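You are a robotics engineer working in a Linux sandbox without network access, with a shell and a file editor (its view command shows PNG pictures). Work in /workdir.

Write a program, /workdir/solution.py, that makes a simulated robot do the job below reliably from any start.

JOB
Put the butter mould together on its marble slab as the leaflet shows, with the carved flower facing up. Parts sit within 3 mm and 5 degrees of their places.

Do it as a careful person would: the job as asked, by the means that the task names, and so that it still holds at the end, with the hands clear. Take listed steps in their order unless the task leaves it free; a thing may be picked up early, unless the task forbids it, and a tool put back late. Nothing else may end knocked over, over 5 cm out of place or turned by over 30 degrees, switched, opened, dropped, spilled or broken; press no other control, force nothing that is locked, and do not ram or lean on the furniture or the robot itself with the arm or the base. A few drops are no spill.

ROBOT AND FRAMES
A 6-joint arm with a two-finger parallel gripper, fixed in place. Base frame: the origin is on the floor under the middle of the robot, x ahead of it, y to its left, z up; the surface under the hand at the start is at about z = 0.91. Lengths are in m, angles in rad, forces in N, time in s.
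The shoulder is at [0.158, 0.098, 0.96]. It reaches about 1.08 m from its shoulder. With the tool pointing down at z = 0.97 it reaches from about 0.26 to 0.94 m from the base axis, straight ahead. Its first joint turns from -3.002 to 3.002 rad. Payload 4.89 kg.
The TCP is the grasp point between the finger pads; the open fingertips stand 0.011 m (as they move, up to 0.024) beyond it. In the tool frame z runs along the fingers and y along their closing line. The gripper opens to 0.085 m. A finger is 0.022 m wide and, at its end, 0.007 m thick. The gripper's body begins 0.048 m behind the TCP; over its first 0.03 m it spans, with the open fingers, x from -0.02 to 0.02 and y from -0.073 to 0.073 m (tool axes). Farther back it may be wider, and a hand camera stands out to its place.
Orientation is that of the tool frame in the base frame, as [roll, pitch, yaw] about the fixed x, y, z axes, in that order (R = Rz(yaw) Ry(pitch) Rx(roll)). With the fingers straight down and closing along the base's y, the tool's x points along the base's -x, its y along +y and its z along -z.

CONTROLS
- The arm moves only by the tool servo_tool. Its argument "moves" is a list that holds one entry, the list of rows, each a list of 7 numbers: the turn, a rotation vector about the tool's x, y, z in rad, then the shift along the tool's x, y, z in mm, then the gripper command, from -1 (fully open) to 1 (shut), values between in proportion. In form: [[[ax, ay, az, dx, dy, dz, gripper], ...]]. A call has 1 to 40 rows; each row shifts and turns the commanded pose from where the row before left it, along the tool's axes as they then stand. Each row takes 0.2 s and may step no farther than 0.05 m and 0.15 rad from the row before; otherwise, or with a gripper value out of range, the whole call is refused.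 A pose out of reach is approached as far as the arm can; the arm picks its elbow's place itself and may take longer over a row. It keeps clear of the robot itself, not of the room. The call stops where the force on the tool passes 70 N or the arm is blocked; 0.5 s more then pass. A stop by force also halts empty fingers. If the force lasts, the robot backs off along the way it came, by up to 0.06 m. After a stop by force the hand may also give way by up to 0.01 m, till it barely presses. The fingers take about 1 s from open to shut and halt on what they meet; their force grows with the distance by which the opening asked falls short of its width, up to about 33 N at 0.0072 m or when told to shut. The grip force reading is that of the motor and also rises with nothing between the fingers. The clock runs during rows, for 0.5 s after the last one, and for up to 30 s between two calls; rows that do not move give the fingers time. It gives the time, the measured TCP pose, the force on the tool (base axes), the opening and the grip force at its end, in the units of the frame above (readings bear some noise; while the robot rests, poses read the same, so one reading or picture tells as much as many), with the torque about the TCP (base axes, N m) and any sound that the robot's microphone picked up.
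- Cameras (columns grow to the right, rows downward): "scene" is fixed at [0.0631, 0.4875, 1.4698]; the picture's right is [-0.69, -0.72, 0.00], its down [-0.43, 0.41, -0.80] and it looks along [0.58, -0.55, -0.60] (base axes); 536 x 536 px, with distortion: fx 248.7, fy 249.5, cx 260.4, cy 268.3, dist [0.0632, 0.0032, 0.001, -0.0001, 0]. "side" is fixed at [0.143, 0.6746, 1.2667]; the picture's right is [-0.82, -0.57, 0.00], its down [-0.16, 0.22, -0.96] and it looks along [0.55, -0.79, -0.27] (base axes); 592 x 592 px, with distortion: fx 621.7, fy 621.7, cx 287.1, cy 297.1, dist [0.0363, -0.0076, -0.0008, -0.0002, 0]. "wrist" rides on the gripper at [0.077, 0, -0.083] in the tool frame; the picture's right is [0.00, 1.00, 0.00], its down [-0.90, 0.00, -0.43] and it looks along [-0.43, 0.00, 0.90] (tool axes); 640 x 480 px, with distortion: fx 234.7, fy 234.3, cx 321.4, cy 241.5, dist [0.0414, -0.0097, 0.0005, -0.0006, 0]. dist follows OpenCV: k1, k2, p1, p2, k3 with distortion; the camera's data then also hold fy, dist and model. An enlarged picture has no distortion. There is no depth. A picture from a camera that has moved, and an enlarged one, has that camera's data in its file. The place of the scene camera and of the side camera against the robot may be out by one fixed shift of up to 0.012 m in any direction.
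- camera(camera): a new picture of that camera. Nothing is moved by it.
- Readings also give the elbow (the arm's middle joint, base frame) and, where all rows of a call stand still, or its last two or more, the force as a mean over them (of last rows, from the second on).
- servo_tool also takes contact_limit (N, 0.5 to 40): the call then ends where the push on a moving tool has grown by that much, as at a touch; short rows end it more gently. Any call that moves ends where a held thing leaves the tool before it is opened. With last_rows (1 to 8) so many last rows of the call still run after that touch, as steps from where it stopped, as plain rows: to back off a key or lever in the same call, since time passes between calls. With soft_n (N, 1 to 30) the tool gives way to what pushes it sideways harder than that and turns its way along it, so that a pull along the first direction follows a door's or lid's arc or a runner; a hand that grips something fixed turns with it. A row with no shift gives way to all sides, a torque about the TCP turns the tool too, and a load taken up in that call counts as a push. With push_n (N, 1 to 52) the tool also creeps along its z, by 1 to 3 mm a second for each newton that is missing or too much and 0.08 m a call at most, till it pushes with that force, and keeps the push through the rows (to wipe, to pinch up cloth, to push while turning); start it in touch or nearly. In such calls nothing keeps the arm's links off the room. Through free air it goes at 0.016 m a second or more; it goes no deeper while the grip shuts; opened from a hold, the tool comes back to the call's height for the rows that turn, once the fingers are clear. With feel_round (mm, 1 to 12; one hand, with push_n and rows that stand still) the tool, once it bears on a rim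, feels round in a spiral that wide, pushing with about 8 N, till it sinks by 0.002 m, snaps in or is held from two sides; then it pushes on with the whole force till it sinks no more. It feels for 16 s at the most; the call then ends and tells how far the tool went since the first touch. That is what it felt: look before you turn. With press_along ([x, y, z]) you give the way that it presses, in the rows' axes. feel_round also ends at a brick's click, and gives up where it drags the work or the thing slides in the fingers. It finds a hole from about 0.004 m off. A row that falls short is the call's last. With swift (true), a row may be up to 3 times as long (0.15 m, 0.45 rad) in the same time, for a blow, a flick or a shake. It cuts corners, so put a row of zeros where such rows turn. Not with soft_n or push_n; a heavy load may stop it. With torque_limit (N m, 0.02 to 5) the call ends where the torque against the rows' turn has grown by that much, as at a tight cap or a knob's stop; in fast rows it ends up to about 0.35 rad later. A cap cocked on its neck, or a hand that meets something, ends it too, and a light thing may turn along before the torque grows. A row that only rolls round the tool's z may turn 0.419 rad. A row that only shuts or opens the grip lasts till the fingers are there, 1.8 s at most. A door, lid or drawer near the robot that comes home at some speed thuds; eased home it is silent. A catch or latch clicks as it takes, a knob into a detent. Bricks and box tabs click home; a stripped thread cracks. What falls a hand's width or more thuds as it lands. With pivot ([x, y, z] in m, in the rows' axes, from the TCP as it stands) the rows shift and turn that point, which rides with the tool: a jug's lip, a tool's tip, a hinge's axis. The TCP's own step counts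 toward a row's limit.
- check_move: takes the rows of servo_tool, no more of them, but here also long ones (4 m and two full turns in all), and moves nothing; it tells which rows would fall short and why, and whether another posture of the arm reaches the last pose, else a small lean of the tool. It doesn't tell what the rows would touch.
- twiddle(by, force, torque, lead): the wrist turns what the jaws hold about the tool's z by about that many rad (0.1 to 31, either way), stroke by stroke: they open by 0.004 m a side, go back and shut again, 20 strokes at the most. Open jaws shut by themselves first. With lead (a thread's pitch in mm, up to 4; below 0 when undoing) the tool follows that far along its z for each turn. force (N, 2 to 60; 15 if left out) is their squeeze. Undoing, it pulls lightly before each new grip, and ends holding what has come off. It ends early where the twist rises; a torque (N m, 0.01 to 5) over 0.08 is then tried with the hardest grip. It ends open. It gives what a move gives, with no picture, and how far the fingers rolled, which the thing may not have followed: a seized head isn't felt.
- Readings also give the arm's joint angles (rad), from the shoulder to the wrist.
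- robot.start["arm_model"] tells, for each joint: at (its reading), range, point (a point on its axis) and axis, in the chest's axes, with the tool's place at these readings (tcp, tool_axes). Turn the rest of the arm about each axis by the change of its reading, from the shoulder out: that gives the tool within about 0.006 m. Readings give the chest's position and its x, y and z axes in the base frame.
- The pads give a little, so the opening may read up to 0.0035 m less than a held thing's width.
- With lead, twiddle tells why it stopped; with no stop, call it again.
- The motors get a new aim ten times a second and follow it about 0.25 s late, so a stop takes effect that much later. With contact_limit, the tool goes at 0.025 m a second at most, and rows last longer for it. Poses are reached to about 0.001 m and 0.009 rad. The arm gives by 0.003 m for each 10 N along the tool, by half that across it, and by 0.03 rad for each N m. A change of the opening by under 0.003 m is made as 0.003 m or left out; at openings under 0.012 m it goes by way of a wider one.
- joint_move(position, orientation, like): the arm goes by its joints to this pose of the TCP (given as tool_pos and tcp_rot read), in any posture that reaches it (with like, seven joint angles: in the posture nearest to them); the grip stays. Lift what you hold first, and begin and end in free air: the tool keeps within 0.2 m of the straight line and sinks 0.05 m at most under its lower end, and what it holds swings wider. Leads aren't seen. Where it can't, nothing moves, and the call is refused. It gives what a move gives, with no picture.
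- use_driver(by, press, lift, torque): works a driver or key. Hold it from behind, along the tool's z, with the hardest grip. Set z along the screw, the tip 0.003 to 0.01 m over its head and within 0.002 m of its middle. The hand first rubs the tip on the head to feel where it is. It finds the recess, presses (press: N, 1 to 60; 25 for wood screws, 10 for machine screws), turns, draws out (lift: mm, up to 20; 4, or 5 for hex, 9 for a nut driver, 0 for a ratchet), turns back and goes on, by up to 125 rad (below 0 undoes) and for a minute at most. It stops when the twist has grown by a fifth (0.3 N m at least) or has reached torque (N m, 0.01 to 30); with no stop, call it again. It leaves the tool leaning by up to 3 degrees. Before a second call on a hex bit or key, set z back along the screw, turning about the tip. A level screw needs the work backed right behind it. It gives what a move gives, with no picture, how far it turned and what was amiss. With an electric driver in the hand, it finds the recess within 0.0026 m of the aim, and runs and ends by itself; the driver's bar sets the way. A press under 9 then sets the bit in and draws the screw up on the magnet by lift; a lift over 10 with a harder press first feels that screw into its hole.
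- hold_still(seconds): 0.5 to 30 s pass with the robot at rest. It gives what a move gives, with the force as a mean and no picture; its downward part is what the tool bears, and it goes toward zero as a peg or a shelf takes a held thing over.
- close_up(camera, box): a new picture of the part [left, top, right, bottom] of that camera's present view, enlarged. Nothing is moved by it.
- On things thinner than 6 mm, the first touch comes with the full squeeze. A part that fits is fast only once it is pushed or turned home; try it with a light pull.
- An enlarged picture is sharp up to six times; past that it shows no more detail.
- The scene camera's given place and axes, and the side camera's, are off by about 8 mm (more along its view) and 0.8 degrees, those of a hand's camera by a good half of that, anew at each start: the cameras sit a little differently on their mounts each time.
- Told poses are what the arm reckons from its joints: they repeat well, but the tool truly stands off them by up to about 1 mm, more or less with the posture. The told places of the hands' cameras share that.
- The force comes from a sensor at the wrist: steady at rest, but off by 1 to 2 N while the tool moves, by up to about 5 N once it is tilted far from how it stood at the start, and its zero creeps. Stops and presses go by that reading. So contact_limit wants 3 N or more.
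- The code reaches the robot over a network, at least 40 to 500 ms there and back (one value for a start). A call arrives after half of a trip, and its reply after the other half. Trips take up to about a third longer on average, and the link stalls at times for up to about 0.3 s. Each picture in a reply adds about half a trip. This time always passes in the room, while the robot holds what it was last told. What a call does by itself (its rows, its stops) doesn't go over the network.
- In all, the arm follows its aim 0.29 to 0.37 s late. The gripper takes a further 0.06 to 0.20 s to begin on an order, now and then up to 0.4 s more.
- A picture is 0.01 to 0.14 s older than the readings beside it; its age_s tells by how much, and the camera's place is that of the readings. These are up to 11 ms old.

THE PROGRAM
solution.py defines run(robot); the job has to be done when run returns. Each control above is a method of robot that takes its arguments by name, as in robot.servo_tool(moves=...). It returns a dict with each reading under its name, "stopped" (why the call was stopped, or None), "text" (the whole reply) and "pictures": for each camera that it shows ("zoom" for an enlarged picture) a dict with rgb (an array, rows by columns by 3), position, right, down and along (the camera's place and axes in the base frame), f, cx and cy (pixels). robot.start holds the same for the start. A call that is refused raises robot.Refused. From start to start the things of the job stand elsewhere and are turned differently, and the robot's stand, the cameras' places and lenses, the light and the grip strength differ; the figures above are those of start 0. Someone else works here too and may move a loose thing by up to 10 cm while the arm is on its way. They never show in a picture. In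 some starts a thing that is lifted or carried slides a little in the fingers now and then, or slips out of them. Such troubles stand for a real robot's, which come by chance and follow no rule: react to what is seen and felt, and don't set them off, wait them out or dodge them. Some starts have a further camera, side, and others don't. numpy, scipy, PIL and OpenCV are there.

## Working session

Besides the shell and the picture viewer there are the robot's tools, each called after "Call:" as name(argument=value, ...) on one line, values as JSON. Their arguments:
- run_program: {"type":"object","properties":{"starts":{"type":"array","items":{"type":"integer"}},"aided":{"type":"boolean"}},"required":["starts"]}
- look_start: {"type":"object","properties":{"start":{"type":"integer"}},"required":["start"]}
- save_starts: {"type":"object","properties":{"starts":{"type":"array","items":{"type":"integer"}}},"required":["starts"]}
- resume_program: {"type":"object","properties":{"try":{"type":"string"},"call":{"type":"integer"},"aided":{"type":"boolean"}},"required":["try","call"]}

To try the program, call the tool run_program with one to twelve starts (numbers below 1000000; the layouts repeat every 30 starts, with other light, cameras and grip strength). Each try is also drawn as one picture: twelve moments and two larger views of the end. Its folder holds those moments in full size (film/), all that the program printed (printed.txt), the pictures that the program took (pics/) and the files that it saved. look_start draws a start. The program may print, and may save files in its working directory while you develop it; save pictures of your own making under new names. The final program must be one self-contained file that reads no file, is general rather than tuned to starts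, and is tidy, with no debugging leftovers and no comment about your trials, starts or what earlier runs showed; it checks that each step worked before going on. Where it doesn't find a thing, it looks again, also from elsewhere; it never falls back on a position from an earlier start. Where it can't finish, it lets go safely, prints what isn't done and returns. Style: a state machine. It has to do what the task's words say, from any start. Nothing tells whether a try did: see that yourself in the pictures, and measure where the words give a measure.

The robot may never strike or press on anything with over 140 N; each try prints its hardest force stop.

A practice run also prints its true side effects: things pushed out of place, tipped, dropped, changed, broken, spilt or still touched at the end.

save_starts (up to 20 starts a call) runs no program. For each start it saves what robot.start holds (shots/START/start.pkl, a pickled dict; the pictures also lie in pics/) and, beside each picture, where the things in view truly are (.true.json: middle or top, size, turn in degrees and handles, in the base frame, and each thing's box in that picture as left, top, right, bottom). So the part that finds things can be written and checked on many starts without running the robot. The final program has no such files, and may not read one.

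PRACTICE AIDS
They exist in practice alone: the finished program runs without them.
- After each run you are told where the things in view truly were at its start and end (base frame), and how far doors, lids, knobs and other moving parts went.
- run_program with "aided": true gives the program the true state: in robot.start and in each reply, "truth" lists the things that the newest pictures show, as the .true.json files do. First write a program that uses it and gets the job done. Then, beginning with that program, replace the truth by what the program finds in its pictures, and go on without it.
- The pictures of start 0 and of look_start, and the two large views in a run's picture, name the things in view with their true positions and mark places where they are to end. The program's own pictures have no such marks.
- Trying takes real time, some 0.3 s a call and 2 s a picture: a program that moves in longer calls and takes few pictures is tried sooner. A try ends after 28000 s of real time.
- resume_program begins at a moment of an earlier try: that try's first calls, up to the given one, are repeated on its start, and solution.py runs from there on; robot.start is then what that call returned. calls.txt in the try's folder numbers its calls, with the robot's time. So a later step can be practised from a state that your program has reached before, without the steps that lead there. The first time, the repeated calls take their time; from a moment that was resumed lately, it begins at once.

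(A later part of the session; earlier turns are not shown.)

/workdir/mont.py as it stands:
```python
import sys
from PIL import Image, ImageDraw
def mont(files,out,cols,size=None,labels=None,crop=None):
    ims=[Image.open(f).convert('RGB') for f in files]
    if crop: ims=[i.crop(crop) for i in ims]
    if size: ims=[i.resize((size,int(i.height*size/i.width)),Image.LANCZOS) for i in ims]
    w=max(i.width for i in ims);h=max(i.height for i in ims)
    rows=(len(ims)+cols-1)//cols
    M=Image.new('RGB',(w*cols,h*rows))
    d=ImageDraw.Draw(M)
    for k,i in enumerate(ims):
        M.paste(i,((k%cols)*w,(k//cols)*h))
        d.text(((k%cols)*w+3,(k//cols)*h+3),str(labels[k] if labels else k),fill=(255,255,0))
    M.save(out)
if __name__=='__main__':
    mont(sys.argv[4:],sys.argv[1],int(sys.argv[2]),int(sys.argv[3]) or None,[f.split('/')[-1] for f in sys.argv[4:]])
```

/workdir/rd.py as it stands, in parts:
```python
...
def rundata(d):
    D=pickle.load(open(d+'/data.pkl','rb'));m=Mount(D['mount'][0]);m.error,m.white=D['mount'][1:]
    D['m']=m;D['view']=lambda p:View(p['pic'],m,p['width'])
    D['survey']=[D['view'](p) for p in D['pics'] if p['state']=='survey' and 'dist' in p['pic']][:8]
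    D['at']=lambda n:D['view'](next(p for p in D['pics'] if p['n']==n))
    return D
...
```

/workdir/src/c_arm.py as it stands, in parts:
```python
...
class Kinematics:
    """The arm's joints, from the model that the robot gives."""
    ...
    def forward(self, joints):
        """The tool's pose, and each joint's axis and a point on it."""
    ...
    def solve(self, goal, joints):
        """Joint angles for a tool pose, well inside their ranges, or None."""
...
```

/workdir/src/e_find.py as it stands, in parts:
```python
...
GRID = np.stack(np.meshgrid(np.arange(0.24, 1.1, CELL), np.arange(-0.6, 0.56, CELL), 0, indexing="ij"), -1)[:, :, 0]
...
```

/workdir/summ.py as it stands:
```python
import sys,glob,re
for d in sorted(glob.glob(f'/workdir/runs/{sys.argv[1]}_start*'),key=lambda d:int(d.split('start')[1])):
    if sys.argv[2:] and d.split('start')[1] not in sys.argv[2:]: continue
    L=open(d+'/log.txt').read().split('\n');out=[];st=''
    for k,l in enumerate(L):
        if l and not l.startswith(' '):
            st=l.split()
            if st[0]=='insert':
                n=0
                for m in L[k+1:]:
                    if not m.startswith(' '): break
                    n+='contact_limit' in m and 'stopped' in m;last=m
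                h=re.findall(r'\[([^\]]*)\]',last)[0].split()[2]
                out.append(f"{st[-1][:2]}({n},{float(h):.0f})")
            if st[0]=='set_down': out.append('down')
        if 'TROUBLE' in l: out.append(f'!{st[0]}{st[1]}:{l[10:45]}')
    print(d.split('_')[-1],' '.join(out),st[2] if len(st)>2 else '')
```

Call:
run_program(starts=[1,4,5,14])

```text
start 1: the program ran to its end; ended at 645 s after 236 calls; force stops 0; side effects: none; picture: runs/014_start1/film.png
truly, at the start (base frame, m): marble slab middle [0.612, -0.194, 0.928], turned -8.0 degrees; long mould wall middle [0.771, -0.118, 0.943], turned 107.0 degrees; short mould wall middle [0.905, 0.01, 0.953], turned -90.0 degrees; long mould wall middle [0.747, 0.098, 0.953], turned 76.0 degrees; short mould wall middle [0.905, -0.05, 0.953], turned -90.0 degrees; carved flower block middle [0.656, 0.271, 0.929], turned -86.0 degrees; mould collar middle [0.64, 0.043, 0.925], turned 88.0 degrees; butter presser middle [0.738, 0.278, 0.962], turned -86.0 degrees; butter print board middle [0.704, 0.178, 0.915], turned -86.0 degrees
truly, at the end (base frame, m): marble slab middle [0.612, -0.194, 0.928], turned -8.0 degrees; long mould wall middle [0.608, -0.229, 0.959], turned -8.0 degrees; short mould wall middle [0.667, -0.202, 0.959], turned -7.0 degrees; long mould wall middle [0.617, -0.16, 0.959], turned 172.0 degrees; short mould wall middle [0.558, -0.188, 0.959], turned 172.0 degrees; carved flower block middle [0.612, -0.194, 0.947], turned -8.0 degrees; mould collar middle [0.613, -0.195, 0.984], turned 173.0 degrees; butter presser middle [0.613, -0.195, 0.998], turned -7.0 degrees; butter wall board middle [0.905, -0.1, 0.921], turned -90.0 degrees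; bread bin lid middle [0.91, -0.41, 1.119], turned 90.0 degrees; butter print board middle [0.704, 0.178, 0.915], turned -86.0 degrees; spice jar middle [0.961, 0.112, 0.983], turned -45.0 degrees; spice jar middle [0.941, 0.16, 0.983], turned -90.0 degrees; spice jar middle [1.01, 0.091, 0.983], turned 0.0 degrees; bread bin middle [0.91, -0.41, 1.002], turned 90.0 degrees; butter mould leaflet middle [1.09, -0.1, 1.043], turned -90.0 degrees
truly, parts that move: spice carousel turntable turns from 0 (shut) to 360 (open) degrees: 0 at the start, 0 to 0 on the way, 0 at the end; toaster lever slides from 0 (shut) to 76 (open) mm: -0 at the start, -0 to -0 on the way, -0 at the end
carry: the part has slid so far that the hand would not clear the mould
carry: the part has slid so far that the hand would not clear the mould
troubles 2 cpu 42

start 4: the program ran to its end; ended at 600 s after 233 calls; force stops 0; side effects: pressed on peninsula top with the arm or base; picture: runs/014_start4/film.png
truly, at the start (base frame, m): marble slab middle [0.58, -0.104, 0.928], turned 97.0 degrees; long mould wall middle [0.76, -0.116, 0.953], turned -91.0 degrees; short mould wall middle [0.8, 0.054, 0.953], turned -91.0 degrees; long mould wall middle [0.673, 0.086, 0.924], turned 108.0 degrees; short mould wall middle [0.799, -0.006, 0.953], turned -91.0 degrees; carved flower block middle [0.536, 0.304, 0.929], turned -94.0 degrees; mould collar middle [0.431, 0.14, 0.924], turned -29.0 degrees; butter presser middle [0.618, 0.298, 0.962], turned -94.0 degrees; bread bin lid middle [0.81, -0.36, 1.119], turned 90.0 degrees; bread bin middle [0.81, -0.36, 1.002], turned 90.0 degrees; dog treat middle [0.589, -0.564, 0.928], turned -90.0 degrees; dog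 treat middle [0.537, -0.591, 0.928], turned -90.0 degrees; yellow cone middle [0.703, -0.561, 0.945], turned -90.0 degrees; dog treat middle [0.641, -0.591, 0.928], turned -90.0 degrees; dog treat middle [0.589, -0.618, 0.928], turned -90.0 degrees; dog treat middle [0.537, -0.645, 0.928], turned -90.0 degrees
truly, at the end (base frame, m): marble slab middle [0.58, -0.104, 0.928], turned 97.0 degrees; long mould wall middle [0.545, -0.109, 0.959], turned -83.0 degrees; short mould wall middle [0.622, -0.354, 0.915], turned 100.0 degrees; long mould wall middle [0.614, -0.1, 0.959], turned 97.0 degrees; short mould wall middle [0.573, -0.05, 0.959], turned 97.0 degrees; carved flower block middle [0.58, -0.105, 0.947], turned -83.0 degrees; mould collar middle [0.431, 0.14, 0.924], turned -29.0 degrees; butter presser middle [0.618, 0.298, 0.962], turned -94.0 degrees; bread bin lid middle [0.81, -0.36, 1.119], turned 90.0 degrees; dog treat middle [0.589, -0.564, 0.928], turned -90.0 degrees; dog treat middle [0.537, -0.591, 0.928], turned -90.0 degrees; bread bin middle [0.81, -0.36, 1.002], turned 90.0 degrees; yellow cone middle [0.703, -0.561, 0.945], turned -90.0 degrees; dog treat middle [0.641, -0.591, 0.928], turned -90.0 degrees; dog treat middle [0.589, -0.618, 0.928], turned -90.0 degrees; dog treat middle [0.537, -0.645, 0.928], turned -90.0 degrees
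truly, parts that move: spice carousel turntable turns from 0 (shut) to 360 (open) degrees: 0 at the start, 0 to 0 on the way, 0 at the end; toaster lever slides from 0 (shut) to 76 (open) mm: -0 at the start, -0 to -0 on the way, -0 at the end
take: the fingers met something on their way down
carry: the part has slid so far that the hand would not clear the mould
set_down: the arm was stopped on its way
set_down: the arm was stopped on its way
set_down: the arm was stopped on its way
set_down: the arm was stopped on its way
set_down: the arm was stopped on its way
set_down: the arm was stopped on its way
set_down: the arm was stopped on its way
set_down: the arm was stopped on its way
set_down: the arm was stopped on its way
set_down: the arm was stopped on its way
set_down: the arm was stopped on its way
set_down: the arm was stopped on its way
Not done: the short wall is not in its place.
Not done: the collar is not in its place.
Not done: the presser is not in its place.
troubles 14 cpu 49

start 5: the program ran to its end; ended at 1110 s after 383 calls; force stops 0; side effects: none; picture: runs/014_start5/film.png
truly, at the start (base frame, m): marble slab middle [0.498, -0.116, 0.928], turned 162.0 degrees; long mould wall middle [0.748, -0.221, 0.953], turned -24.0 degrees; short mould wall middle [0.805, 0.01, 0.953], turned -90.0 degrees; long mould wall middle [0.663, -0.07, 0.943], turned 112.0 degrees; short mould wall middle [0.805, -0.05, 0.953], turned -90.0 degrees; carved flower block middle [0.539, 0.262, 0.929], turned -90.0 degrees; mould collar middle [0.535, 0.089, 0.928], turned -17.0 degrees; butter presser middle [0.621, 0.262, 0.962], turned -90.0 degrees; butter print board middle [0.581, 0.165, 0.915], turned -90.0 degrees
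truly, at the end (base frame, m): marble slab middle [0.498, -0.116, 0.928], turned 162.0 degrees; long mould wall middle [0.5, -0.318, 0.943], turned -45.0 degrees; short mould wall middle [0.805, 0.01, 0.953], turned -90.0 degrees; long mould wall middle [0.486, -0.148, 0.959], turned -18.0 degrees; short mould wall middle [0.805, -0.05, 0.953], turned -90.0 degrees; carved flower block middle [0.498, -0.116, 0.947], turned 161.0 degrees; mould collar middle [0.535, 0.089, 0.928], turned -17.0 degrees; butter presser middle [0.621, 0.262, 0.962], turned -90.0 degrees; bread bin lid middle [0.81, -0.41, 1.119], turned 90.0 degrees; dog treat middle [0.589, -0.614, 0.928], turned -90.0 degrees
truly, parts that move: spice carousel turntable turns from 0 (shut) to 360 (open) degrees: 0 at the start, 0 to 0 on the way, 0 at the end; toaster lever slides from 0 (shut) to 76 (open) mm: -0 at the start, -0 to -0 on the way, -0 at the end; toaster browning dial turns from 0 (shut) to 250 (open) degrees: 100 at the start, 100 to 100 on the way, 100 at the end
inspect: the arm was stopped on its way
inspect: the arm was stopped on its way
inspect: the arm was stopped on its way
inspect: the arm was stopped on its way
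inspect: the arm was stopped on its way
inspect: the arm was stopped on its way
inspect: the arm was stopped on its way
inspect: the arm was stopped on its way
inspect: the arm was stopped on its way
inspect: the arm was stopped on its way
inspect: the arm was stopped on its way
inspect: the arm was stopped on its way
inspect: the arm was stopped on its way
inspect: the arm was stopped on its way
Not done: the long wall is not in its place.
Not done: the short wall is not in its place.
Not done: the short wall is not in its place.
Not done: the collar is not in its place.
Not done: the presser is not in its place.
troubles 14 cpu 207

start 14: the program ran to its end; ended at 1178 s after 425 calls; force stops 0; side effects: none; picture: runs/014_start14/film.png
truly, at the start (base frame, m): marble slab middle [0.581, -0.109, 0.928], turned 5.0 degrees; long mould wall middle [0.824, 0.0, 0.953], turned -79.0 degrees; short mould wall middle [0.885, 0.046, 0.953], turned -88.0 degrees; long mould wall middle [0.928, -0.123, 0.953], turned 92.0 degrees; short mould wall middle [0.887, -0.014, 0.953], turned -88.0 degrees; carved flower block middle [0.661, 0.343, 0.929], turned -96.0 degrees; mould collar middle [0.699, 0.146, 0.928], turned -62.0 degrees; butter presser middle [0.742, 0.334, 0.962], turned -96.0 degrees; bread bin lid middle [0.91, -0.36, 1.119], turned 90.0 degrees
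truly, at the end (base frame, m): marble slab middle [0.581, -0.109, 0.928], turned 5.0 degrees; long mould wall middle [0.578, -0.075, 0.959], turned -175.0 degrees; short mould wall middle [0.885, 0.046, 0.953], turned -88.0 degrees; long mould wall middle [0.928, -0.123, 0.953], turned 92.0 degrees; short mould wall middle [0.887, -0.014, 0.953], turned -88.0 degrees; carved flower block middle [0.581, -0.109, 0.947], turned -175.0 degrees; mould collar middle [0.699, 0.146, 0.928], turned -62.0 degrees; butter presser middle [0.742, 0.334, 0.962], turned -96.0 degrees; bread bin lid middle [0.91, -0.36, 1.119], turned 90.0 degrees; butter wall board middle [0.889, -0.064, 0.921], turned -88.0 degrees; butter mould leaflet middle [1.09, -0.05, 1.043], turned -90.0 degrees; bread bin middle [0.91, -0.36, 1.002], turned 90.0 degrees; spice jar middle [0.961, 0.161, 0.983], turned -45.0 degrees; spice jar middle [1.01, 0.141, 0.983], turned 0.0 degrees; spice jar middle [0.941, 0.21, 0.983], turned -90.0 degrees; spice jar middle [1.059, 0.161, 0.983], turned 45.0 degrees
truly, parts that move: spice carousel turntable turns from 0 (shut) to 360 (open) degrees: 0 at the start, 0 to 0 on the way, 0 at the end
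insert: the part does not go in
plan: no grip leaves room for the hand
plan: no grip leaves room for the hand
plan: no grip leaves room for the hand
plan: no grip leaves room for the hand
plan: no grip leaves room for the hand
plan: no grip leaves room for the hand
plan: no grip leaves room for the hand
plan: no grip leaves room for the hand
plan: no grip leaves room for the hand
plan: no grip leaves room for the hand
plan: no grip leaves room for the hand
plan: no grip leaves room for the hand
plan: no grip leaves room for the hand
Not done: the long wall is not in its place.
Not done: the short wall is not in its place.
Not done: the short wall is not in its place.
Not done: the collar is not in its place.
Not done: the presser is not in its place.
troubles 14 cpu 235
```

```bash
cd /workdir; python3 summ.py 014 | cut -c1-420; echo; grep -v '^    fit' runs/014_start4/log.txt | sed -n '/^choose #[0-9]* t1[3-9][0-9]/,$p' | cut -c1-190 | head -120
```

```text
start1 BL(1,4) LO(1,1) LO(2,0) !carry#112:the part has slid so far that the h down SH(1,0) !carry#156:the part has slid so far that the h down SH(1,-1) CO(0,10) PR(0,-0) t642
start4 BL(1,1) LO(1,-0) down down LO(1,-0) SH(0,0) !take#158:the fingers met something on their  !carry#191:the part has slid so far that the h down !set_down#195:the arm was stopped on its way down !set_down#198:the arm was stopped on its way down !set_down#201:the arm was stopped on its way down !set_down#204:the arm was stopped on its way down !set_down#207:the arm was stopped on its way down !set_down#210:the arm
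start5 BL(1,0) LO(1,-1) down !inspect#90:the arm was stopped on its way !inspect#111:the arm was stopped on its way !inspect#134:the arm was stopped on its way !inspect#156:the arm was stopped on its way !inspect#178:the arm was stopped on its way !inspect#200:the arm was stopped on its way !inspect#222:the arm was stopped on its way !inspect#244:the arm was stopped on its way !inspect#266:the arm was stopped on its 

choose #49 t140 
inspect #49 t140 LONG_WALL
    identify 0.85 [-0.61 -3.76 -1.25 -3.58  0.14  0.21]
   pose [ 758.47 -117.82  953.22] [0. 0. 1.] tilt 0.0
plan #53 t149 LONG_WALL
   grip [  20.    0.   80.    0.   -0. -180.] 28 -> long wall
take #53 t149 LONG_WALL
    #54 t154 20  [  0.57   0.56 -79.88   0.21   0.     0.16] F [-0.3 -0.6 -0.1] M [ 0.08 -0.08  0.02] w28.6 
    #56 t160 21 {'contact_limit': 5} [ 1.9   1.36  0.42  0.08  0.   -0.01] F [0.  0.4 0.7] M [-0.08 -0.03  0.  ] w28.6 
    #57 t162 5  [ 1.9   1.36  0.42  0.08  0.   -0.01] F [0.2 0.4 0.9] M [-0.11 -0.01  0.01] w11.9 
    #58 t164 5   F [-0.3 -0.4 -1.2] M [ 0.09 -0.04  0.  ] w11.9 
    #59 t165 5   F [-0.3 -0.1 -0.8] M [ 0.04 -0.06 -0.01] w11.9 
carry #59 t165 LONG_WALL
insert #63 t171 LONG_WALL
    #64 t179 38 {'contact_limit': 4} [-0.14  0.19 -0.13  0.17 -0.06 -0.07] F [-0.1 -0.1  0.4] M [-0.02 -0.12  0.01] w11.9 stopped in row 38: the force on the tool changed by as much 
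release #64 t179 LONG_WALL
check #67 t185 LONG_WALL
   result [-0.14  1.04 -0.01  0.85 -0.1   0.13] True
choose #71 t192 
inspect #71 t192 LONG_WALL
    identify 0.82 [-0.03 -0.45 -0.71 -0.58  0.13  0.37]
   pose [671.72  84.05 924.27] [0. 1. 0.] tilt 5.7
plan #75 t199 LONG_WALL
   grip [ -35.45   16.45   33.     41.77 -100.84 -100.84] 84 -> [ 421.57  365.1   978.    100.84   41.77 -100.84]
take #75 t199 LONG_WALL
    #76 t210 40  [ 59.93   4.86 -60.62  -0.29  -1.45   4.86] F [-0.1 -1.3  0. ] M [ 0.13 -0.07  0.  ] w84.7 
    #77 t211 3  [ 54.23   7.48 -58.46  -0.    -0.23   0.15] F [ 0.5 -1.9  0.6] M [ 0.26  0.02 -0.03] w84.7 
    #79 t216 21 {'contact_limit': 5} [ 0.43 -1.3  -0.99  0.32 -0.24 -0.24] F [ 0.3 -1.4  0.2] M [ 0.15 -0.03 -0.01] w84.7 
    #80 t219 5  [ 0.5  -1.29 -1.07  0.32 -0.24 -0.24] F [ 0.3 -1.4  0.3] M [ 0.16 -0.05 -0.03] w66.0 
    #81 t220 5   F [ 0.3 -1.2 -1.5] M [ 0.07 -0.02 -0.04] w66.0 
    #82 t222 5   F [ 0.4 -1.4 -0.5] M [ 0.2   0.01 -0.04] w66.0 
set_down #82 t222 LONG_WALL
    #83 t228 24  [-41.44   0.55   0.49  -0.09  -0.06  -0.08] F [ 0.3 -1.5  0.8] M [0.08 0.06 0.15] w66.0 
    #85 t230 5  [-14.43  -0.52   0.23  -0.17   0.2    0.09] F [ 0.  -0.9  0.9] M [0.07 0.06 0.11] w66.0 
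    #86 t234 22 {'contact_limit': 3} [ 0.63 -0.73 -0.47 -0.17  0.2  -0.02] F [-1.1 -1.   0.4] M [0.05 0.08 0.13] w66.0 stopped in row 18: the force on the tool changed by as much 
release #86 t234 LONG_WALL
inspect #89 t240 LONG_WALL
    identify 0.96 [-0.66 -1.14  0.34 -0.41 -0.2   0.02]
   pose [399.02 341.19 978.03] [-1. -0. -0.] tilt 0.0
plan #93 t248 LONG_WALL
   grip [-76.07   0.    55.05   0.   -55.     0.  ] 30 -> [397.5 340.  910.   -0.   -0.  -90. ]
take #93 t248 LONG_WALL
    #94 t258 40  [ 45.54   0.41 -65.78   0.04   0.01   0.07] F [ 0.4  0.  -0.3] M [0.03 0.   0.07] w29.9 
    #95 t259 1  [ 45.65   0.41 -65.69  -0.09   0.01   0.07] F [ 0.6 -0.2 -0.2] M [0.05 0.02 0.08] w29.9 
    #97 t264 21 {'contact_limit': 5} [ 0.78  1.14  0.6  -0.18 -0.01  0.31] F [ 1.2 -0.7 -0.3] M [0.1  0.08 0.13] w29.9 
    #98 t266 5  [ 0.73  1.21  0.56 -0.15 -0.01  0.27] F [ 1.  -0.7 -0.3] M [0.07 0.04 0.12] w11.9 
    #99 t268 5   F [ 0.7 -0.7 -0.9] M [0.08 0.05 0.1 ] w11.9 
    #100 t270 5   F [ 0.8 -0.1 -1.3] M [0.05 0.04 0.06] w11.9 
set_down #100 t270 LONG_WALL
    #101 t277 33  [ 1.26  0.11 39.42 -0.05 -0.16 -0.41] F [ 1.5 -0.3 -0.4] M [0.06 0.22 0.  ] w11.9 
    #103 t279 5  [ 0.51  0.01 15.57 -0.04 -0.06  0.17] F [ 1.2  0.3 -0.5] M [ 0.01  0.18 -0.05] w11.9 
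    #104 t284 23 {'contact_limit': 3} [ 0.41  0.31 -0.13 -0.04 -0.06  0.17] F [1.2 0.7 1. ] M [-0.01  0.2  -0.1 ] w11.9 stopped in row 18: the force on the tool changed by as much 
release #104 t284 LONG_WALL
inspect #107 t289 LONG_WALL
    identify 0.81 [ 2.28 -2.17  0.87  0.04  0.06 -0.83]
   pose [398.15 337.27 943.75] [0. 0. 1.] tilt 0.0
plan #111 t298 LONG_WALL
   grip [  20.    0.   80.    0.   -0. -180.] 28 -> long wall
take #111 t298 LONG_WALL
    #112 t307 39  [ -0.1   -0.18 -79.65  -0.21  -0.17  -0.07] F [ 0.3 -0.2  0.1] M [0.03 0.04 0.  ] w28.6 
    #114 t312 21 {'contact_limit': 5} [-0.02 -0.85  0.47 -0.32 -0.2  -0.03] F [ 0.2 -0.3  0.8] M [0.02 0.02 0.02] w28.6 
    #115 t315 5  [ 0.08 -0.75  0.47 -0.32 -0.2  -0.03] F [ 0.1 -0.2  0.9] M [0.   0.   0.02] w11.9 
    #116 t316 5   F [ 0.  -0.2 -0.5] M [ 0.03 -0.02 -0.01] w11.9 
    #117 t318 5   F [ 0.5 -0.3 -0.4] M [0.02 0.05 0.  ] w11.9 
carry #117 t318 LONG_WALL
insert #121 t327 LONG_WALL
    #122 t336 38 {'contact_limit': 4} [-0.19 -0.29 -0.2   0.13  0.03  0.18] F [ 0.9 -0.4  0.4] M [ 0.11  0.04 -0.  ] w11.9 stopped in row 38: the force on the tool changed by as much 
release #122 t336 LONG_WALL
check #125 t341 LONG_WALL
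   result [-0.03  0.85  0.01  0.79  0.06  0.31] True
choose #129 t347 
inspect #129 t347 SHORT_WALL
    identify 0.94 [ 0.2  -0.15  0.05  0.   -0.   -0.19]
   pose [797.84  -8.32 953.59] [0. 0. 1.] tilt 0.0
plan #133 t356 SHORT_WALL
   grip [ 0.   0.  68.5  0.   0.  -0. ] 26 -> short wall
take #133 t356 SHORT_WALL
    #134 t365 39  [  0.34  -0.18 -80.01  -0.21   0.17  -0.15] F [-0.2  0.   0. ] M [-0.02 -0.05  0.01] w26.5 
    #136 t370 21 {'contact_limit': 5} [ 0.13 -0.2  -0.28 -0.27  0.17 -0.17] F [-0.2 -0.3  0.4] M [ 0.05 -0.05  0.02] w26.5 
    #137 t372 5  [ 0.13 -0.2  -0.28 -0.27  0.17 -0.17] F [-0.2 -0.3  0.2] M [ 0.07 -0.02  0.02] w9.9 
    #138 t374 5   F [ 0.1 -0.7 -0.3] M [ 0.08  0.   -0.01] w9.9 
    #139 t376 5   F [ 0.2 -0.3 -0.4] M [ 0.03  0.01 -0.01] w9.9 
carry #139 t376 SHORT_WALL
insert #144 t388 SHORT_WALL
    #145 t397 40 {'contact_limit': 4} [-0.    0.03 29.84  0.11 -0.16 -0.32] F [ 0.2  0.5 -0. ] M [-0.08  0.04  0.01] w9.9 
    #146 t403 27 {'contact_limit': 4} [-0.08 -0.12  0.14  0.11 -0.04 -0.32] F [0.5 0.5 3.5] M [-0.12 -0.02  0.01] w9.9 
release #146 t403 SHORT_WALL
check #149 t408 SHORT_WALL
   result [-0.52  0.63 -0.25  0.01 -0.12 -0.01] True
choose #153 t414 
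inspect #153 t414 SHORT_WALL
    identify 0.83 [ 0.44 -0.37 -0.03  0.    0.    0.22]
   pose [799.04  51.54 953.28] [0. 0. 1.] tilt 0.0
plan #158 t432 SHORT_WALL
   grip [ 0.   0.  68.5  0.   0.  -0. ] 26 -> short wall
take #158 t432 SHORT_WALL
    #159 t441 39  [ -0.68  -1.53 -78.33  -0.21   0.17  -0.15] F [ 0.  -0.2  0.3] M [0.05 0.   0.01] w25.8 
    #161 t446 21 {'contact_limit': 5} [-0.71 -1.73  2.45 -0.27  0.18 -0.34] F [0.4 0.2 0. ] M [-0.03  0.01  0.  ] w25.8 
  TROUBLE the fingers met something on their way down
recover #161 t446 SHORT_WALL
    #162 t448 3   F [0.5 0.2 0.1] M [-0.02  0.03  0.  ] w25.8 
survey #162 t448 SHORT_WALL
   found [('SLAB', [578.0, -106.0, 928.0], [0.0, 0.0, 1.0]), ('COLLAR', [429.0, 138.0, 924.0], [0.0, 0.0, 1.0]), ('PRESSER', [617.0, 297.0, 961.0], [0.0, 0.0, 1.0]), ('SHORT_WALL', [799.0, 5
choose #180 t484 
inspect #180 t484 SHORT_WALL
    identify 0.94 [ 0.02 -0.19 -0.22  0.    0.    0.27]
   pose [798.83  51.71 953.  ] [0. 0. 1.] tilt 0.0
plan #185 t512 SHORT_WALL
   grip [ -6.34   0.    70.51  -0.   -15.    -0.  ] 26 -> short wall
take #185 t512 SHORT_WALL
    #186 t521 39  [-20.6    1.01 -76.88   0.3   -0.13  -0.09] F [ 1.1 -0.4 -0.3] M [0.02 0.12 0.01] w25.8 
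    #188 t526 22 {'contact_limit': 5} [-0.27  1.13 -0.04  0.19 -0.12 -0.22] F [ 0.2  0.2 -0.7] M [-0.02  0.    0.  ] w25.8 
    #189 t528 5  [-0.27  1.23 -0.04  0.19 -0.12 -0.22] F [ 0.4  0.1 -0.7] M [0.   0.02 0.01] w9.9 
    #190 t530 5   F [ 0.4 -0.5 -0.6] M [0.08 0.01 0.03] w9.9 
    #191 t532 5   F [ 0.8 -0.5 -0.7] M [0.09 0.08 0.02] w9.9 
carry #191 t532 SHORT_WALL
  TROUBLE the part has slid so far that the hand would not clear the mould
recover #193 t536 SHORT_WALL
    #194 t538 5  [ -0.59  -0.47 124.1   -0.54   0.05  -0.31] F [ 0.3 -0.6 -0.1] M [0.1  0.03 0.02] w9.9 
    #195 t540 5  [ -1.07  -1.22 178.6   -0.54   0.05  -0.31] F [ 0.7 -0.3 -0.5] M [0.04 0.06 0.  ] w9.9 Traceback (most recent call last):
  File "/workdir/summ.py", line 13, in <module>
    h=re.findall(r'\[([^\]]*)\]',last)[0].split()[2]
      ~~~~~~~~~~~~~~~~~~~~~~~~~~~~~~~~^^^
IndexError: list index out of range
```

```bash
cd /workdir && grep -v '^    fit' runs/014_start4/log.txt | sed -n '/^recover #193/,$p' | cut -c1-200 | head -14;  tail -8 runs/014_start4/log.txt | cut -c1-200; echo; grep -A12 '^inspect #8[0-9]' runs/014_start5/log.txt | cut -c1-200| head -8; echo; grep -B3 -A44 '^insert.*LONG' runs/014_start14/log.txt | cut -c1-150 | head -48; grep -B6 TROUBLE runs/014_start1/log.txt | cut -c1-150
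```

```text
recover #193 t536 SHORT_WALL
    #194 t538 5  [ -0.59  -0.47 124.1   -0.54   0.05  -0.31] F [ 0.3 -0.6 -0.1] M [0.1  0.03 0.02] w9.9 
    #195 t540 5  [ -1.07  -1.22 178.6   -0.54   0.05  -0.31] F [ 0.7 -0.3 -0.5] M [0.04 0.06 0.  ] w9.9 
set_down #195 t540 SHORT_WALL
    #196 t543 13  [17.11 21.49 62.61  0.31 -0.07  1.49] F [ 0.4 -0.6 -0.3] M [0.09 0.02 0.03] w9.9 stopped in row 12: the arm was blocked (upper arm on somethi
  TROUBLE the arm was stopped on its way
recover #196 t543 SHORT_WALL
    #197 t545 5  [17.71 22.21 86.42  0.42 -0.07  1.4 ] F [ 0.9 -0.5 -0.5] M [0.06 0.07 0.  ] w9.9 
    #198 t546 5  [ 17.79  21.39 142.52   0.31  -0.12   1.49] F [ 0.7 -0.4 -1. ] M [0.05 0.03 0.02] w9.9 
set_down #198 t546 SHORT_WALL
    #199 t548 21  [ 20.04 -14.73 134.82   0.68   0.63 -82.5 ] F [-0.6 -1.1 -0.9] M [ 0.09 -0.09  0.01] w9.9 stopped in row 4: the arm was blocked (upper arm on somethin
  TROUBLE the arm was stopped on its way
recover #199 t548 SHORT_WALL
    #200 t550 5  [ 19.94 -15.03 159.92   0.68   0.63 -82.5 ] F [-0.3 -0.7 -0.6] M [ 0.05 -0.04  0.02] w9.9 
set_down #228 t585 SHORT_WALL
    #229 t588 13  [ 61.31 100.18 246.98   0.51  -0.61   6.92] F [ 0.4 -0.1 -1.1] M [0.02 0.   0.01] w9.9 stopped in row 3: the arm was blocked (upper arm on somethin
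  TROUBLE the arm was stopped on its way
let_go #229 t588 SHORT_WALL
    #230 t594 40 {'contact_limit': 4} [ 62.2  102.09 170.18   0.51  -0.61   7.04] F [ 0.7 -0.5 -0.4] M [0.06 0.07 0.05] w9.9 stopped in row 28: the arm was blocked (upper arm on somethi
finish #231 t596 SHORT_WALL
    #232 t597 3   F [ 0.3 -0.3 -0.6] M [ 0.03 -0.01  0.01] w22.1 stopped in row 3: the arm was blocked (upper arm on somethin
    #233 t600 2   F [ 0.8 -0.6 -0.4] M [0.08 0.03 0.05] w22.1 stopped in row 2: the arm was blocked (upper arm on somethin


    fit #61 SLAB 0.97 [-0.08 -0.02 -0.11  0.05  0.08 -0.01]
    fit #63 LONG_WALL 0.82 [ 0.07  0.04 -0.    0.01 -0.04 -0.03]
    fit #63 SLAB 0.96 [ 0.44 -0.39  0.17  0.04  0.02  0.03]
insert #63 t186 LONG_WALL
    #64 t193 38 {'contact_limit': 4} [-0.19  0.06 10.81 -0.15 -0.25  0.1 ] F [0.2 0.1 0.1] M [ 0.01 -0.07  0.02] w12.0 stopped in row 30: the force on
    #65 t195 3  [-0.43  0.06 13.57 -0.15 -0.08  0.1 ] F [ 0.   0.5 -0.8] M [-0.1  -0.01  0.01] w12.0 
    #66 t196 14 {'contact_limit': 4} [-0.26 -0.05 10.65 -0.15 -0.13  0.1 ] F [-0.8  0.7  0.2] M [-0.1  -0.17  0.03] w12.0 stopped in row 6: the force 
    #67 t198 3  [-0.99  0.61 13.57 -0.15 -0.08  0.1 ] F [-0.4  0.  -1.1] M [-0.07 -0.06 -0.  ] w12.0 
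    #68 t200 14 {'contact_limit': 4} [-0.8   0.6  10.75 -0.15 -0.13  0.1 ] F [-0.5 -0.4  0.8] M [ 0.04 -0.14  0.02] w12.0 stopped in row 6: the force 
    #69 t201 3  [-0.73  0.4  13.81  0.38  0.04  0.1 ] F [-0.8  0.6 -1.1] M [-0.09 -0.15 -0.01] w12.0 
    #70 t203 14 {'contact_limit': 4} [-0.67  0.31 10.67  0.38 -0.07  0.1 ] F [-0.7  0.1  0.4] M [-0.02 -0.17  0.  ] w12.0 stopped in row 5: the force 
    #71 t205 3  [ 0.38  1.1  14.03  0.26  0.1   0.22] F [-1.3 -0.5 -0.8] M [-0.09 -0.16  0.01] w12.0 
    #72 t207 14 {'contact_limit': 4} [ 0.42  0.93 10.89  0.32 -0.02  0.1 ] F [ 0.5  0.3 -0.1] M [-0.07 -0.01 -0.  ] w12.0 stopped in row 6: the force 
    #73 t208 3  [-0.53  0.3  13.71  0.32  0.04  0.1 ] F [ 0.2  0.2 -1.4] M [-0.05 -0.01 -0.  ] w12.0 
    #74 t210 14 {'contact_limit': 4} [-0.71  0.85 10.77  0.26 -0.08  0.1 ] F [-0.2 -0.6  0.6] M [ 0.04 -0.09  0.01] w12.0 stopped in row 6: the force 
    #75 t212 3  [-0.01  0.89 13.85  0.15  0.15  0.16] F [-1.9 -1.6 -1.6] M [-0.06 -0.16  0.01] w12.0 
    #76 t213 14 {'contact_limit': 4} [ 0.43  1.05 10.89  0.26 -0.02  0.1 ] F [-0.5  0.  -0.1] M [-0.06 -0.16  0.  ] w12.0 stopped in row 6: the force 
    #77 t215 3  [-1.57 -0.11 14.01  0.32  0.04  0.1 ] F [-0.2  0.2 -0.8] M [-0.01 -0.08 -0.01] w12.0 
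    #78 t217 14 {'contact_limit': 4} [-1.49 -0.   10.67  0.32 -0.08  0.1 ] F [-0.4  0.2  0.8] M [-0.04 -0.13  0.01] w12.0 stopped in row 6: the force 
    #79 t218 3  [-1.85  1.11 13.79  0.03 -0.02  0.16] F [ 0.5 -1.5 -1.1] M [-0.21 -0.14  0.02] w12.0 
    #80 t220 14 {'contact_limit': 4} [-1.73  1.02 10.63  0.26  0.1   0.1 ] F [-1.1 -0.6 -0.1] M [-0.01 -0.15 -0.02] w12.0 stopped in row 5: the force 
    #81 t222 3  [ 0.45  0.1  13.62  0.38  0.04  0.1 ] F [-0.6 -0.  -0.9] M [-0.02 -0.09 -0.02] w12.0 
    #82 t223 14 {'contact_limit': 4} [ 0.35  0.31 10.7   0.38 -0.02  0.1 ] F [-0.7  0.7  0.8] M [-0.09 -0.15  0.01] w12.0 stopped in row 5: the force 
    #83 t225 3  [-0.32  1.3  13.39  0.03 -0.02  0.1 ] F [ 0.5 -1.9 -1.2] M [-0.21 -0.08  0.01] w12.0 
    #84 t227 14 {'contact_limit': 4} [-0.05  1.9  10.41  0.03 -0.25  0.1 ] F [-0.4 -0.7 -0.2] M [ 0.03 -0.02  0.02] w12.0 stopped in row 7: the force 
    #85 t228 3  [-0.   -0.22 13.39  0.38 -0.3   0.1 ] F [ 0.3  3.  -0.7] M [-0.02 -0.11 -0.01] w12.0 
    #86 t230 14 {'contact_limit': 4} [-0.19 -0.38 10.27  0.03 -0.36  0.1 ] F [-0.6 -0.1  0.4] M [ 0.04 -0.11  0.02] w12.0 stopped in row 6: the force 
    #87 t232 3  [ 1.78 -0.06 13.61  0.03 -0.25  0.1 ] F [-1.1 -0.2 -1. ] M [ 0.01 -0.19 -0.01] w12.0 
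    #88 t234 14 {'contact_limit': 4} [ 2.05 -0.07 10.47  0.03 -0.36  0.1 ] F [-0.3  0.1  0.6] M [-0.02 -0.12  0.  ] w12.0 stopped in row 6: the force 
    #89 t235 3  [-2.    0.27 13.71  0.03 -0.25  0.1 ] F [ 0.3  0.3 -0.7] M [-0.05  0.01 -0.  ] w12.0 
    #90 t237 14 {'contact_limit': 4} [-2.1   0.28 10.21  0.03 -0.25  0.1 ] F [-0.6  0.2 -0.4] M [-0.04 -0.08 -0.01] w12.0 stopped in row 6: the force 
    #91 t239 3  [ 1.85  0.48 13.01 -0.15 -0.25  0.1 ] F [-0.7 -1.3 -0.6] M [-0.09 -0.07  0.01] w12.0 
    #92 t241 14 {'contact_limit': 4} [ 1.99  0.43 10.27  0.03 -0.36  0.1 ] F [0.2 0.2 0.3] M [-0.09 -0.06 -0.  ] w12.0 stopped in row 6: the force on 
    #93 t242 3  [-2.12  0.65 13.39  0.32 -0.02  0.1 ] F [ 0.5 -0.5 -0.9] M [0.07 0.02 0.01] w12.0 
    #94 t244 14 {'contact_limit': 4} [-2.33  0.57 10.49  0.32 -0.02  0.1 ] F [ 0.1 -0.7  0.6] M [ 0.08 -0.07  0.01] w12.0 stopped in row 6: the force 
    #95 t246 3  [-2.59  0.86 13.49  0.15 -0.02  0.1 ] F [ 0.1 -1.6 -1.1] M [-0.12 -0.11  0.02] w12.0 
    #96 t248 14 {'contact_limit': 4} [-2.55  0.8  10.15  0.32 -0.13  0.1 ] F [-0.9 -0.2  1. ] M [-0.04 -0.2   0.  ] w12.0 stopped in row 6: the force 
    #97 t249 3  [ 1.8   0.29 13.04  0.32  0.1   0.1 ] F [-0.3  0.4 -1.5] M [-0.08 -0.06 -0.01] w12.0 
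    #98 t251 14 {'contact_limit': 4} [ 1.97  0.29 10.9   0.32 -0.02  0.1 ] F [-0.9  1.2 -0. ] M [-0.17 -0.16  0.01] w12.0 stopped in row 5: the force 
  TROUBLE the part does not go in
recover #98 t251 LONG_WALL
    #99 t253 5  [ 1.7   0.24 35.2   0.32 -0.02  0.1 ] F [-1.  -0.2 -0.9] M [ 0.02 -0.17  0.  ] w12.0 
    #100 t254 5  [ 1.42  0.3  89.94  0.32  0.1   0.1 ] F [-0.5 -0.4 -1.1] M [ 0.04 -0.1   0.  ] w12.0 
set_down #100 t254 LONG_WALL
    #101 t258 12  [ 0.27 -0.02 38.82 -0.08  0.11 -0.12] F [-0.7 -0.1 -0.8] M [-0.02 -0.13  0.01] w12.0 
    #102 t260 4  [-0.72 -0.12 15.42 -0.08  0.11 -0.24] F [-0.4  0.6  0. ] M [-0.12 -0.08  0.02] w12.0 
    #103 t262 23 {'contact_limit': 3} [-0.74  0.09  9.68 -0.08  0.28 -0.24] F [-0.1  0.3  0.5] M [-0.08  0.05  0.  ] w12.0 stopped in row 9: the force
release #103 t262 LONG_WALL
    #110 t320 5  [ 0.13 -0.43  1.82  0.07  0.29 -0.19] F [-0.8 -0.   0.3] M [-0.04 -0.09  0.02] w9.9 
    #111 t322 5   F [-0.8  0.3 -0.3] M [-0.03 -0.11 -0.04] w9.9 
    #112 t324 5   F [-0.8  0.  -0.5] M [ 0.02 -0.11  0.  ] w9.9 
carry #112 t324 SHORT_WALL
    fit #114 SHORT_WALL 0.84 [ 0.12  0.18  0.01  0.07 -0.01 -0.02]
    fit #114 SLAB 0.90 [ 0.29  0.4  -0.11 -0.   -0.02  0.02]
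  TROUBLE the part has slid so far that the hand would not clear the mould
--
    fit #158 SHORT_WALL 0.70 [-0.02  0.17  1.01  0.09 -1.11 -0.01]
    fit #158 SHORT_WALL 0.70 [ 2.98  0.12  2.49  0.06 -1.9  -0.01]
    fit #158 SHORT_WALL 0.74 [-5.08  0.13  0.54  0.06  3.37 -0.02]
    fit #158 SHORT_WALL 0.75 [ 3.26 -0.01  4.92  0.01 -0.31  0.  ]
    fit #158 SHORT_WALL 0.80 [-11.     0.09   0.39   0.07   4.83   0.  ]
    fit #158 SLAB 0.96 [-0.25  0.05  0.03 -0.15 -0.06 -0.04]
  TROUBLE the part has slid so far that the hand would not clear the mould
```

View /workdir/runs/014_start4/film.png

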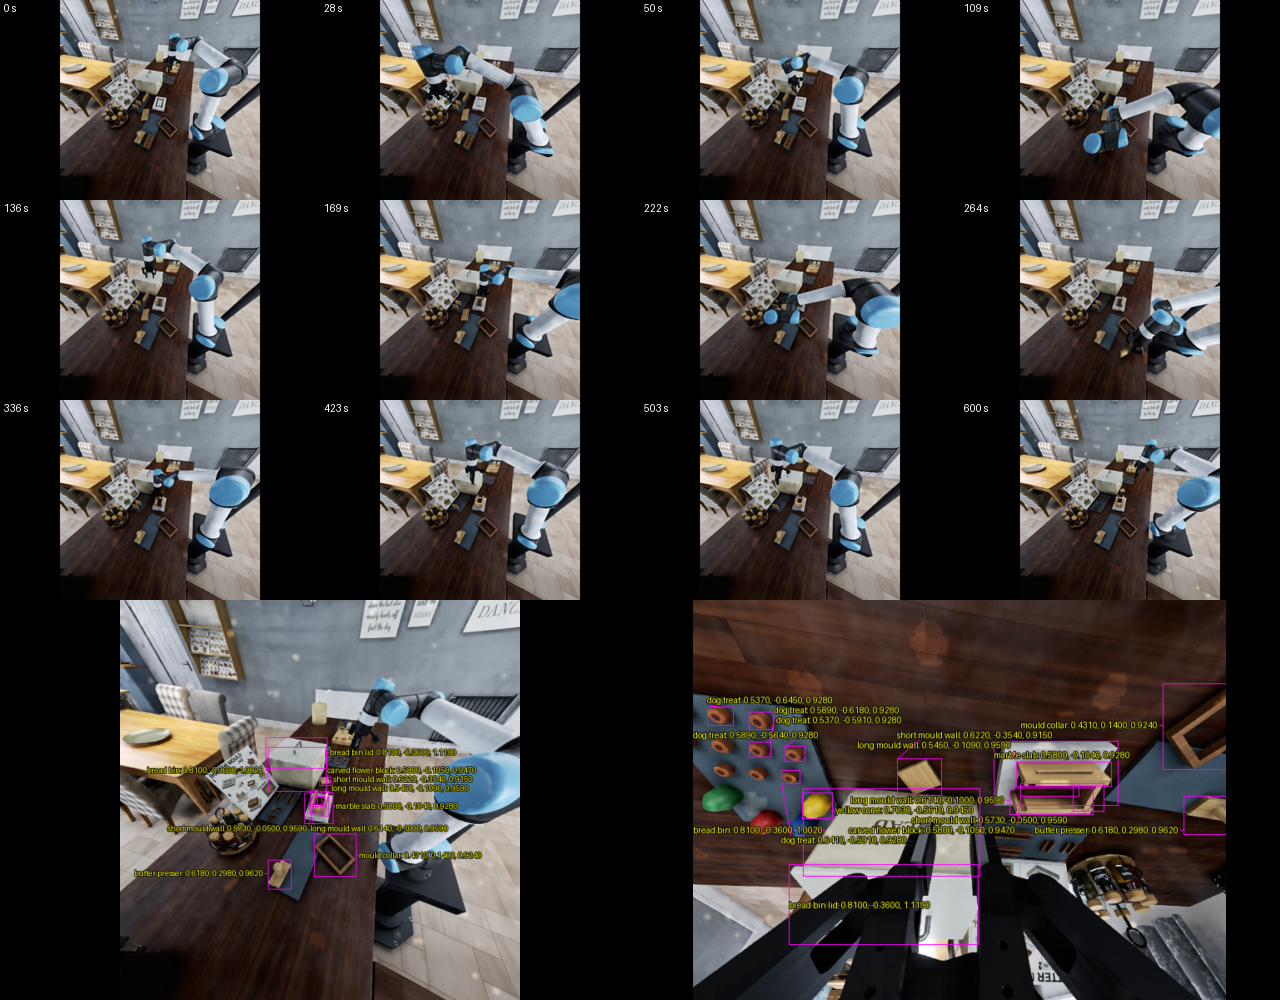

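```bash
cd /workdir && python3 mont.py v/a.png 3 640 runs/014_start4/film/11_*.png runs/014_start4/film/01_*.png runs/014_start5/film/11_*.png; grep -A4 '^inspect #8[0-9]\|^inspect #90' runs/014_start5/log.txt | cut -c1-200| head -8; cat runs/014_start4/printed.txt | head -5; python3 - <<'E'
exec(open('rd.py').read())
for s in (4,5,1):
    D=rundata(f'runs/014_start{s}');k=Kinematics(D['start']);print(s,D['start']['chest position'],np.array(D['start']['chest axes'])[0])
    if s==4:
        T,a,p=k.forward(np.zeros(6));print(a,p*1000,T[:3,3]*1000,k.limits)
    q=np.array(D['start']['joint angles'])[k.used]
    for P in D['pics'][:8]: print('  ',P['tool'][:3,3],k.solve(P['tool'],q))
    g=D['plans'][0]['ground'];b=g['bare'];print('edge',[GRID[np.argmax(b[:,j]),0,0].round(3) for j in range(100,550,50)])
E
```

```text
inspect #90 t278 LONG_WALL
    #93 t286 10   F [-0.4 -0.2  0.5] M [ 0.02 -0.02 -0.01] w19.6 stopped in row 10: the arm was blocked; the commanded pose i
  TROUBLE the arm was stopped on its way
recover #93 t286 LONG_WALL
    #94 t288 3   F [-0.6 -0.1  0.2] M [ 0.03 -0.07  0.  ] w27.6 
take: the fingers met something on their way down
carry: the part has slid so far that the hand would not clear the mould
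set_down: the arm was stopped on its way
set_down: the arm was stopped on its way
set_down: the arm was stopped on its way
4 [0.0001, 0.0001, 0.9598] [1. 0. 0.]
[[ 0.  0.  1.]
 [-0.  1.  0.]
 [-0.  1. -0.]
 [ 0. -1. -0.]
 [-1. -0.  0.]
 [-0.  1.  0.]] [[  60.1     0.12  959.8 ]
 [  60.05  138.14  959.8 ]
 [  60.09    7.16 1384.81]
 [  60.17    7.14 1776.79]
 [  60.15  134.11 1776.79]
 [ 160.12  234.15 1776.75]] [ 160.14  376.15 1776.81] [[-2.97  2.97]
 [-1.66  1.95]
 [ 0.03  2.86]
 [-1.15  4.76]
 [-2.97  2.97]
 [-3.05  3.05]]
   [ 0.72 -0.2   1.22] [-0.49  0.51  0.72  1.23  1.58 -2.06]
   [ 0.5  -0.28  1.22] [-0.83  0.04  1.33  1.38  1.57 -0.83]
   [ 0.5  -0.    1.22] [-0.31 -0.15  1.51  1.36  1.57 -0.31]
   [0.5  0.28 1.22] [0.31 0.04 1.33 1.38 1.57 0.3 ]
   [ 0.78 -0.02  1.22] [-0.22  0.62  0.54  1.16  1.57 -0.22]
   [0.74 0.2  1.22] [0.09 0.58 0.6  1.18 1.57 1.66]
   [0.88 0.05 1.22] [-0.12  0.65  0.62  1.61  1.51  2.15]
   [ 0.87 -0.17  1.22] [-0.39  0.67  0.58  1.6   1.5   2.59]
edge [np.float64(0.308), np.float64(0.266), np.float64(0.24), np.float64(0.24), np.float64(0.24), np.float64(0.24), np.float64(0.246), np.float64(0.29), np.float64(0.29)]
5 [0.0001, 0.0001, 0.96] [1. 0. 0.]
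   [ 0.72 -0.2   1.22] [-0.49  0.51  0.72  1.23  1.57 -2.06]
   [ 0.5  -0.28  1.22] [-0.83  0.04  1.33  1.38  1.57 -0.83]
   [ 0.5  -0.    1.22] [-0.31 -0.15  1.52  1.37  1.57 -0.31]
   [0.5  0.28 1.22] [0.31 0.04 1.33 1.38 1.57 0.3 ]
   [ 0.78 -0.02  1.22] [-0.22  0.62  0.55  1.17  1.57 -0.22]
   [0.74 0.2  1.22] [0.1  0.57 0.62 1.19 1.57 1.67]
   [0.88 0.05 1.22] [-0.12  0.65  0.62  1.61  1.52  2.16]
   [ 0.87 -0.17  1.22] [-0.39  0.68  0.57  1.59  1.5   2.59]
edge [np.float64(0.322), np.float64(0.276), np.float64(0.24), np.float64(0.24), np.float64(0.24), np.float64(0.24), np.float64(0.24), np.float64(0.284), np.float64(0.282)]
1 [-0.0, -0.0001, 0.9599] [1. 0. 0.]
   [ 0.72 -0.2   1.22] [-0.49  0.51  0.72  1.23  1.57 -2.06]
   [ 0.5  -0.28  1.22] [-0.83  0.05  1.33  1.37  1.57 -0.83]
   [0.5  0.   1.22] [-0.31 -0.15  1.51  1.36  1.57 -0.31]
   [0.5  0.28 1.22] [0.31 0.05 1.33 1.37 1.57 0.3 ]
   [ 0.78 -0.02  1.22] [-0.22  0.62  0.54  1.16  1.57 -0.22]
   [0.74 0.2  1.22] [0.1  0.58 0.61 1.19 1.57 1.67]
   [0.88 0.05 1.22] [-0.12  0.65  0.62  1.61  1.51  2.15]
   [ 0.87 -0.17  1.22] [-0.39  0.68  0.57  1.59  1.5   2.59]
edge [np.float64(0.344), np.float64(0.342), np.float64(0.338), np.float64(0.34), np.float64(0.336), np.float64(0.338), np.float64(0.336), np.float64(0.342), np.float64(0.294)]
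```

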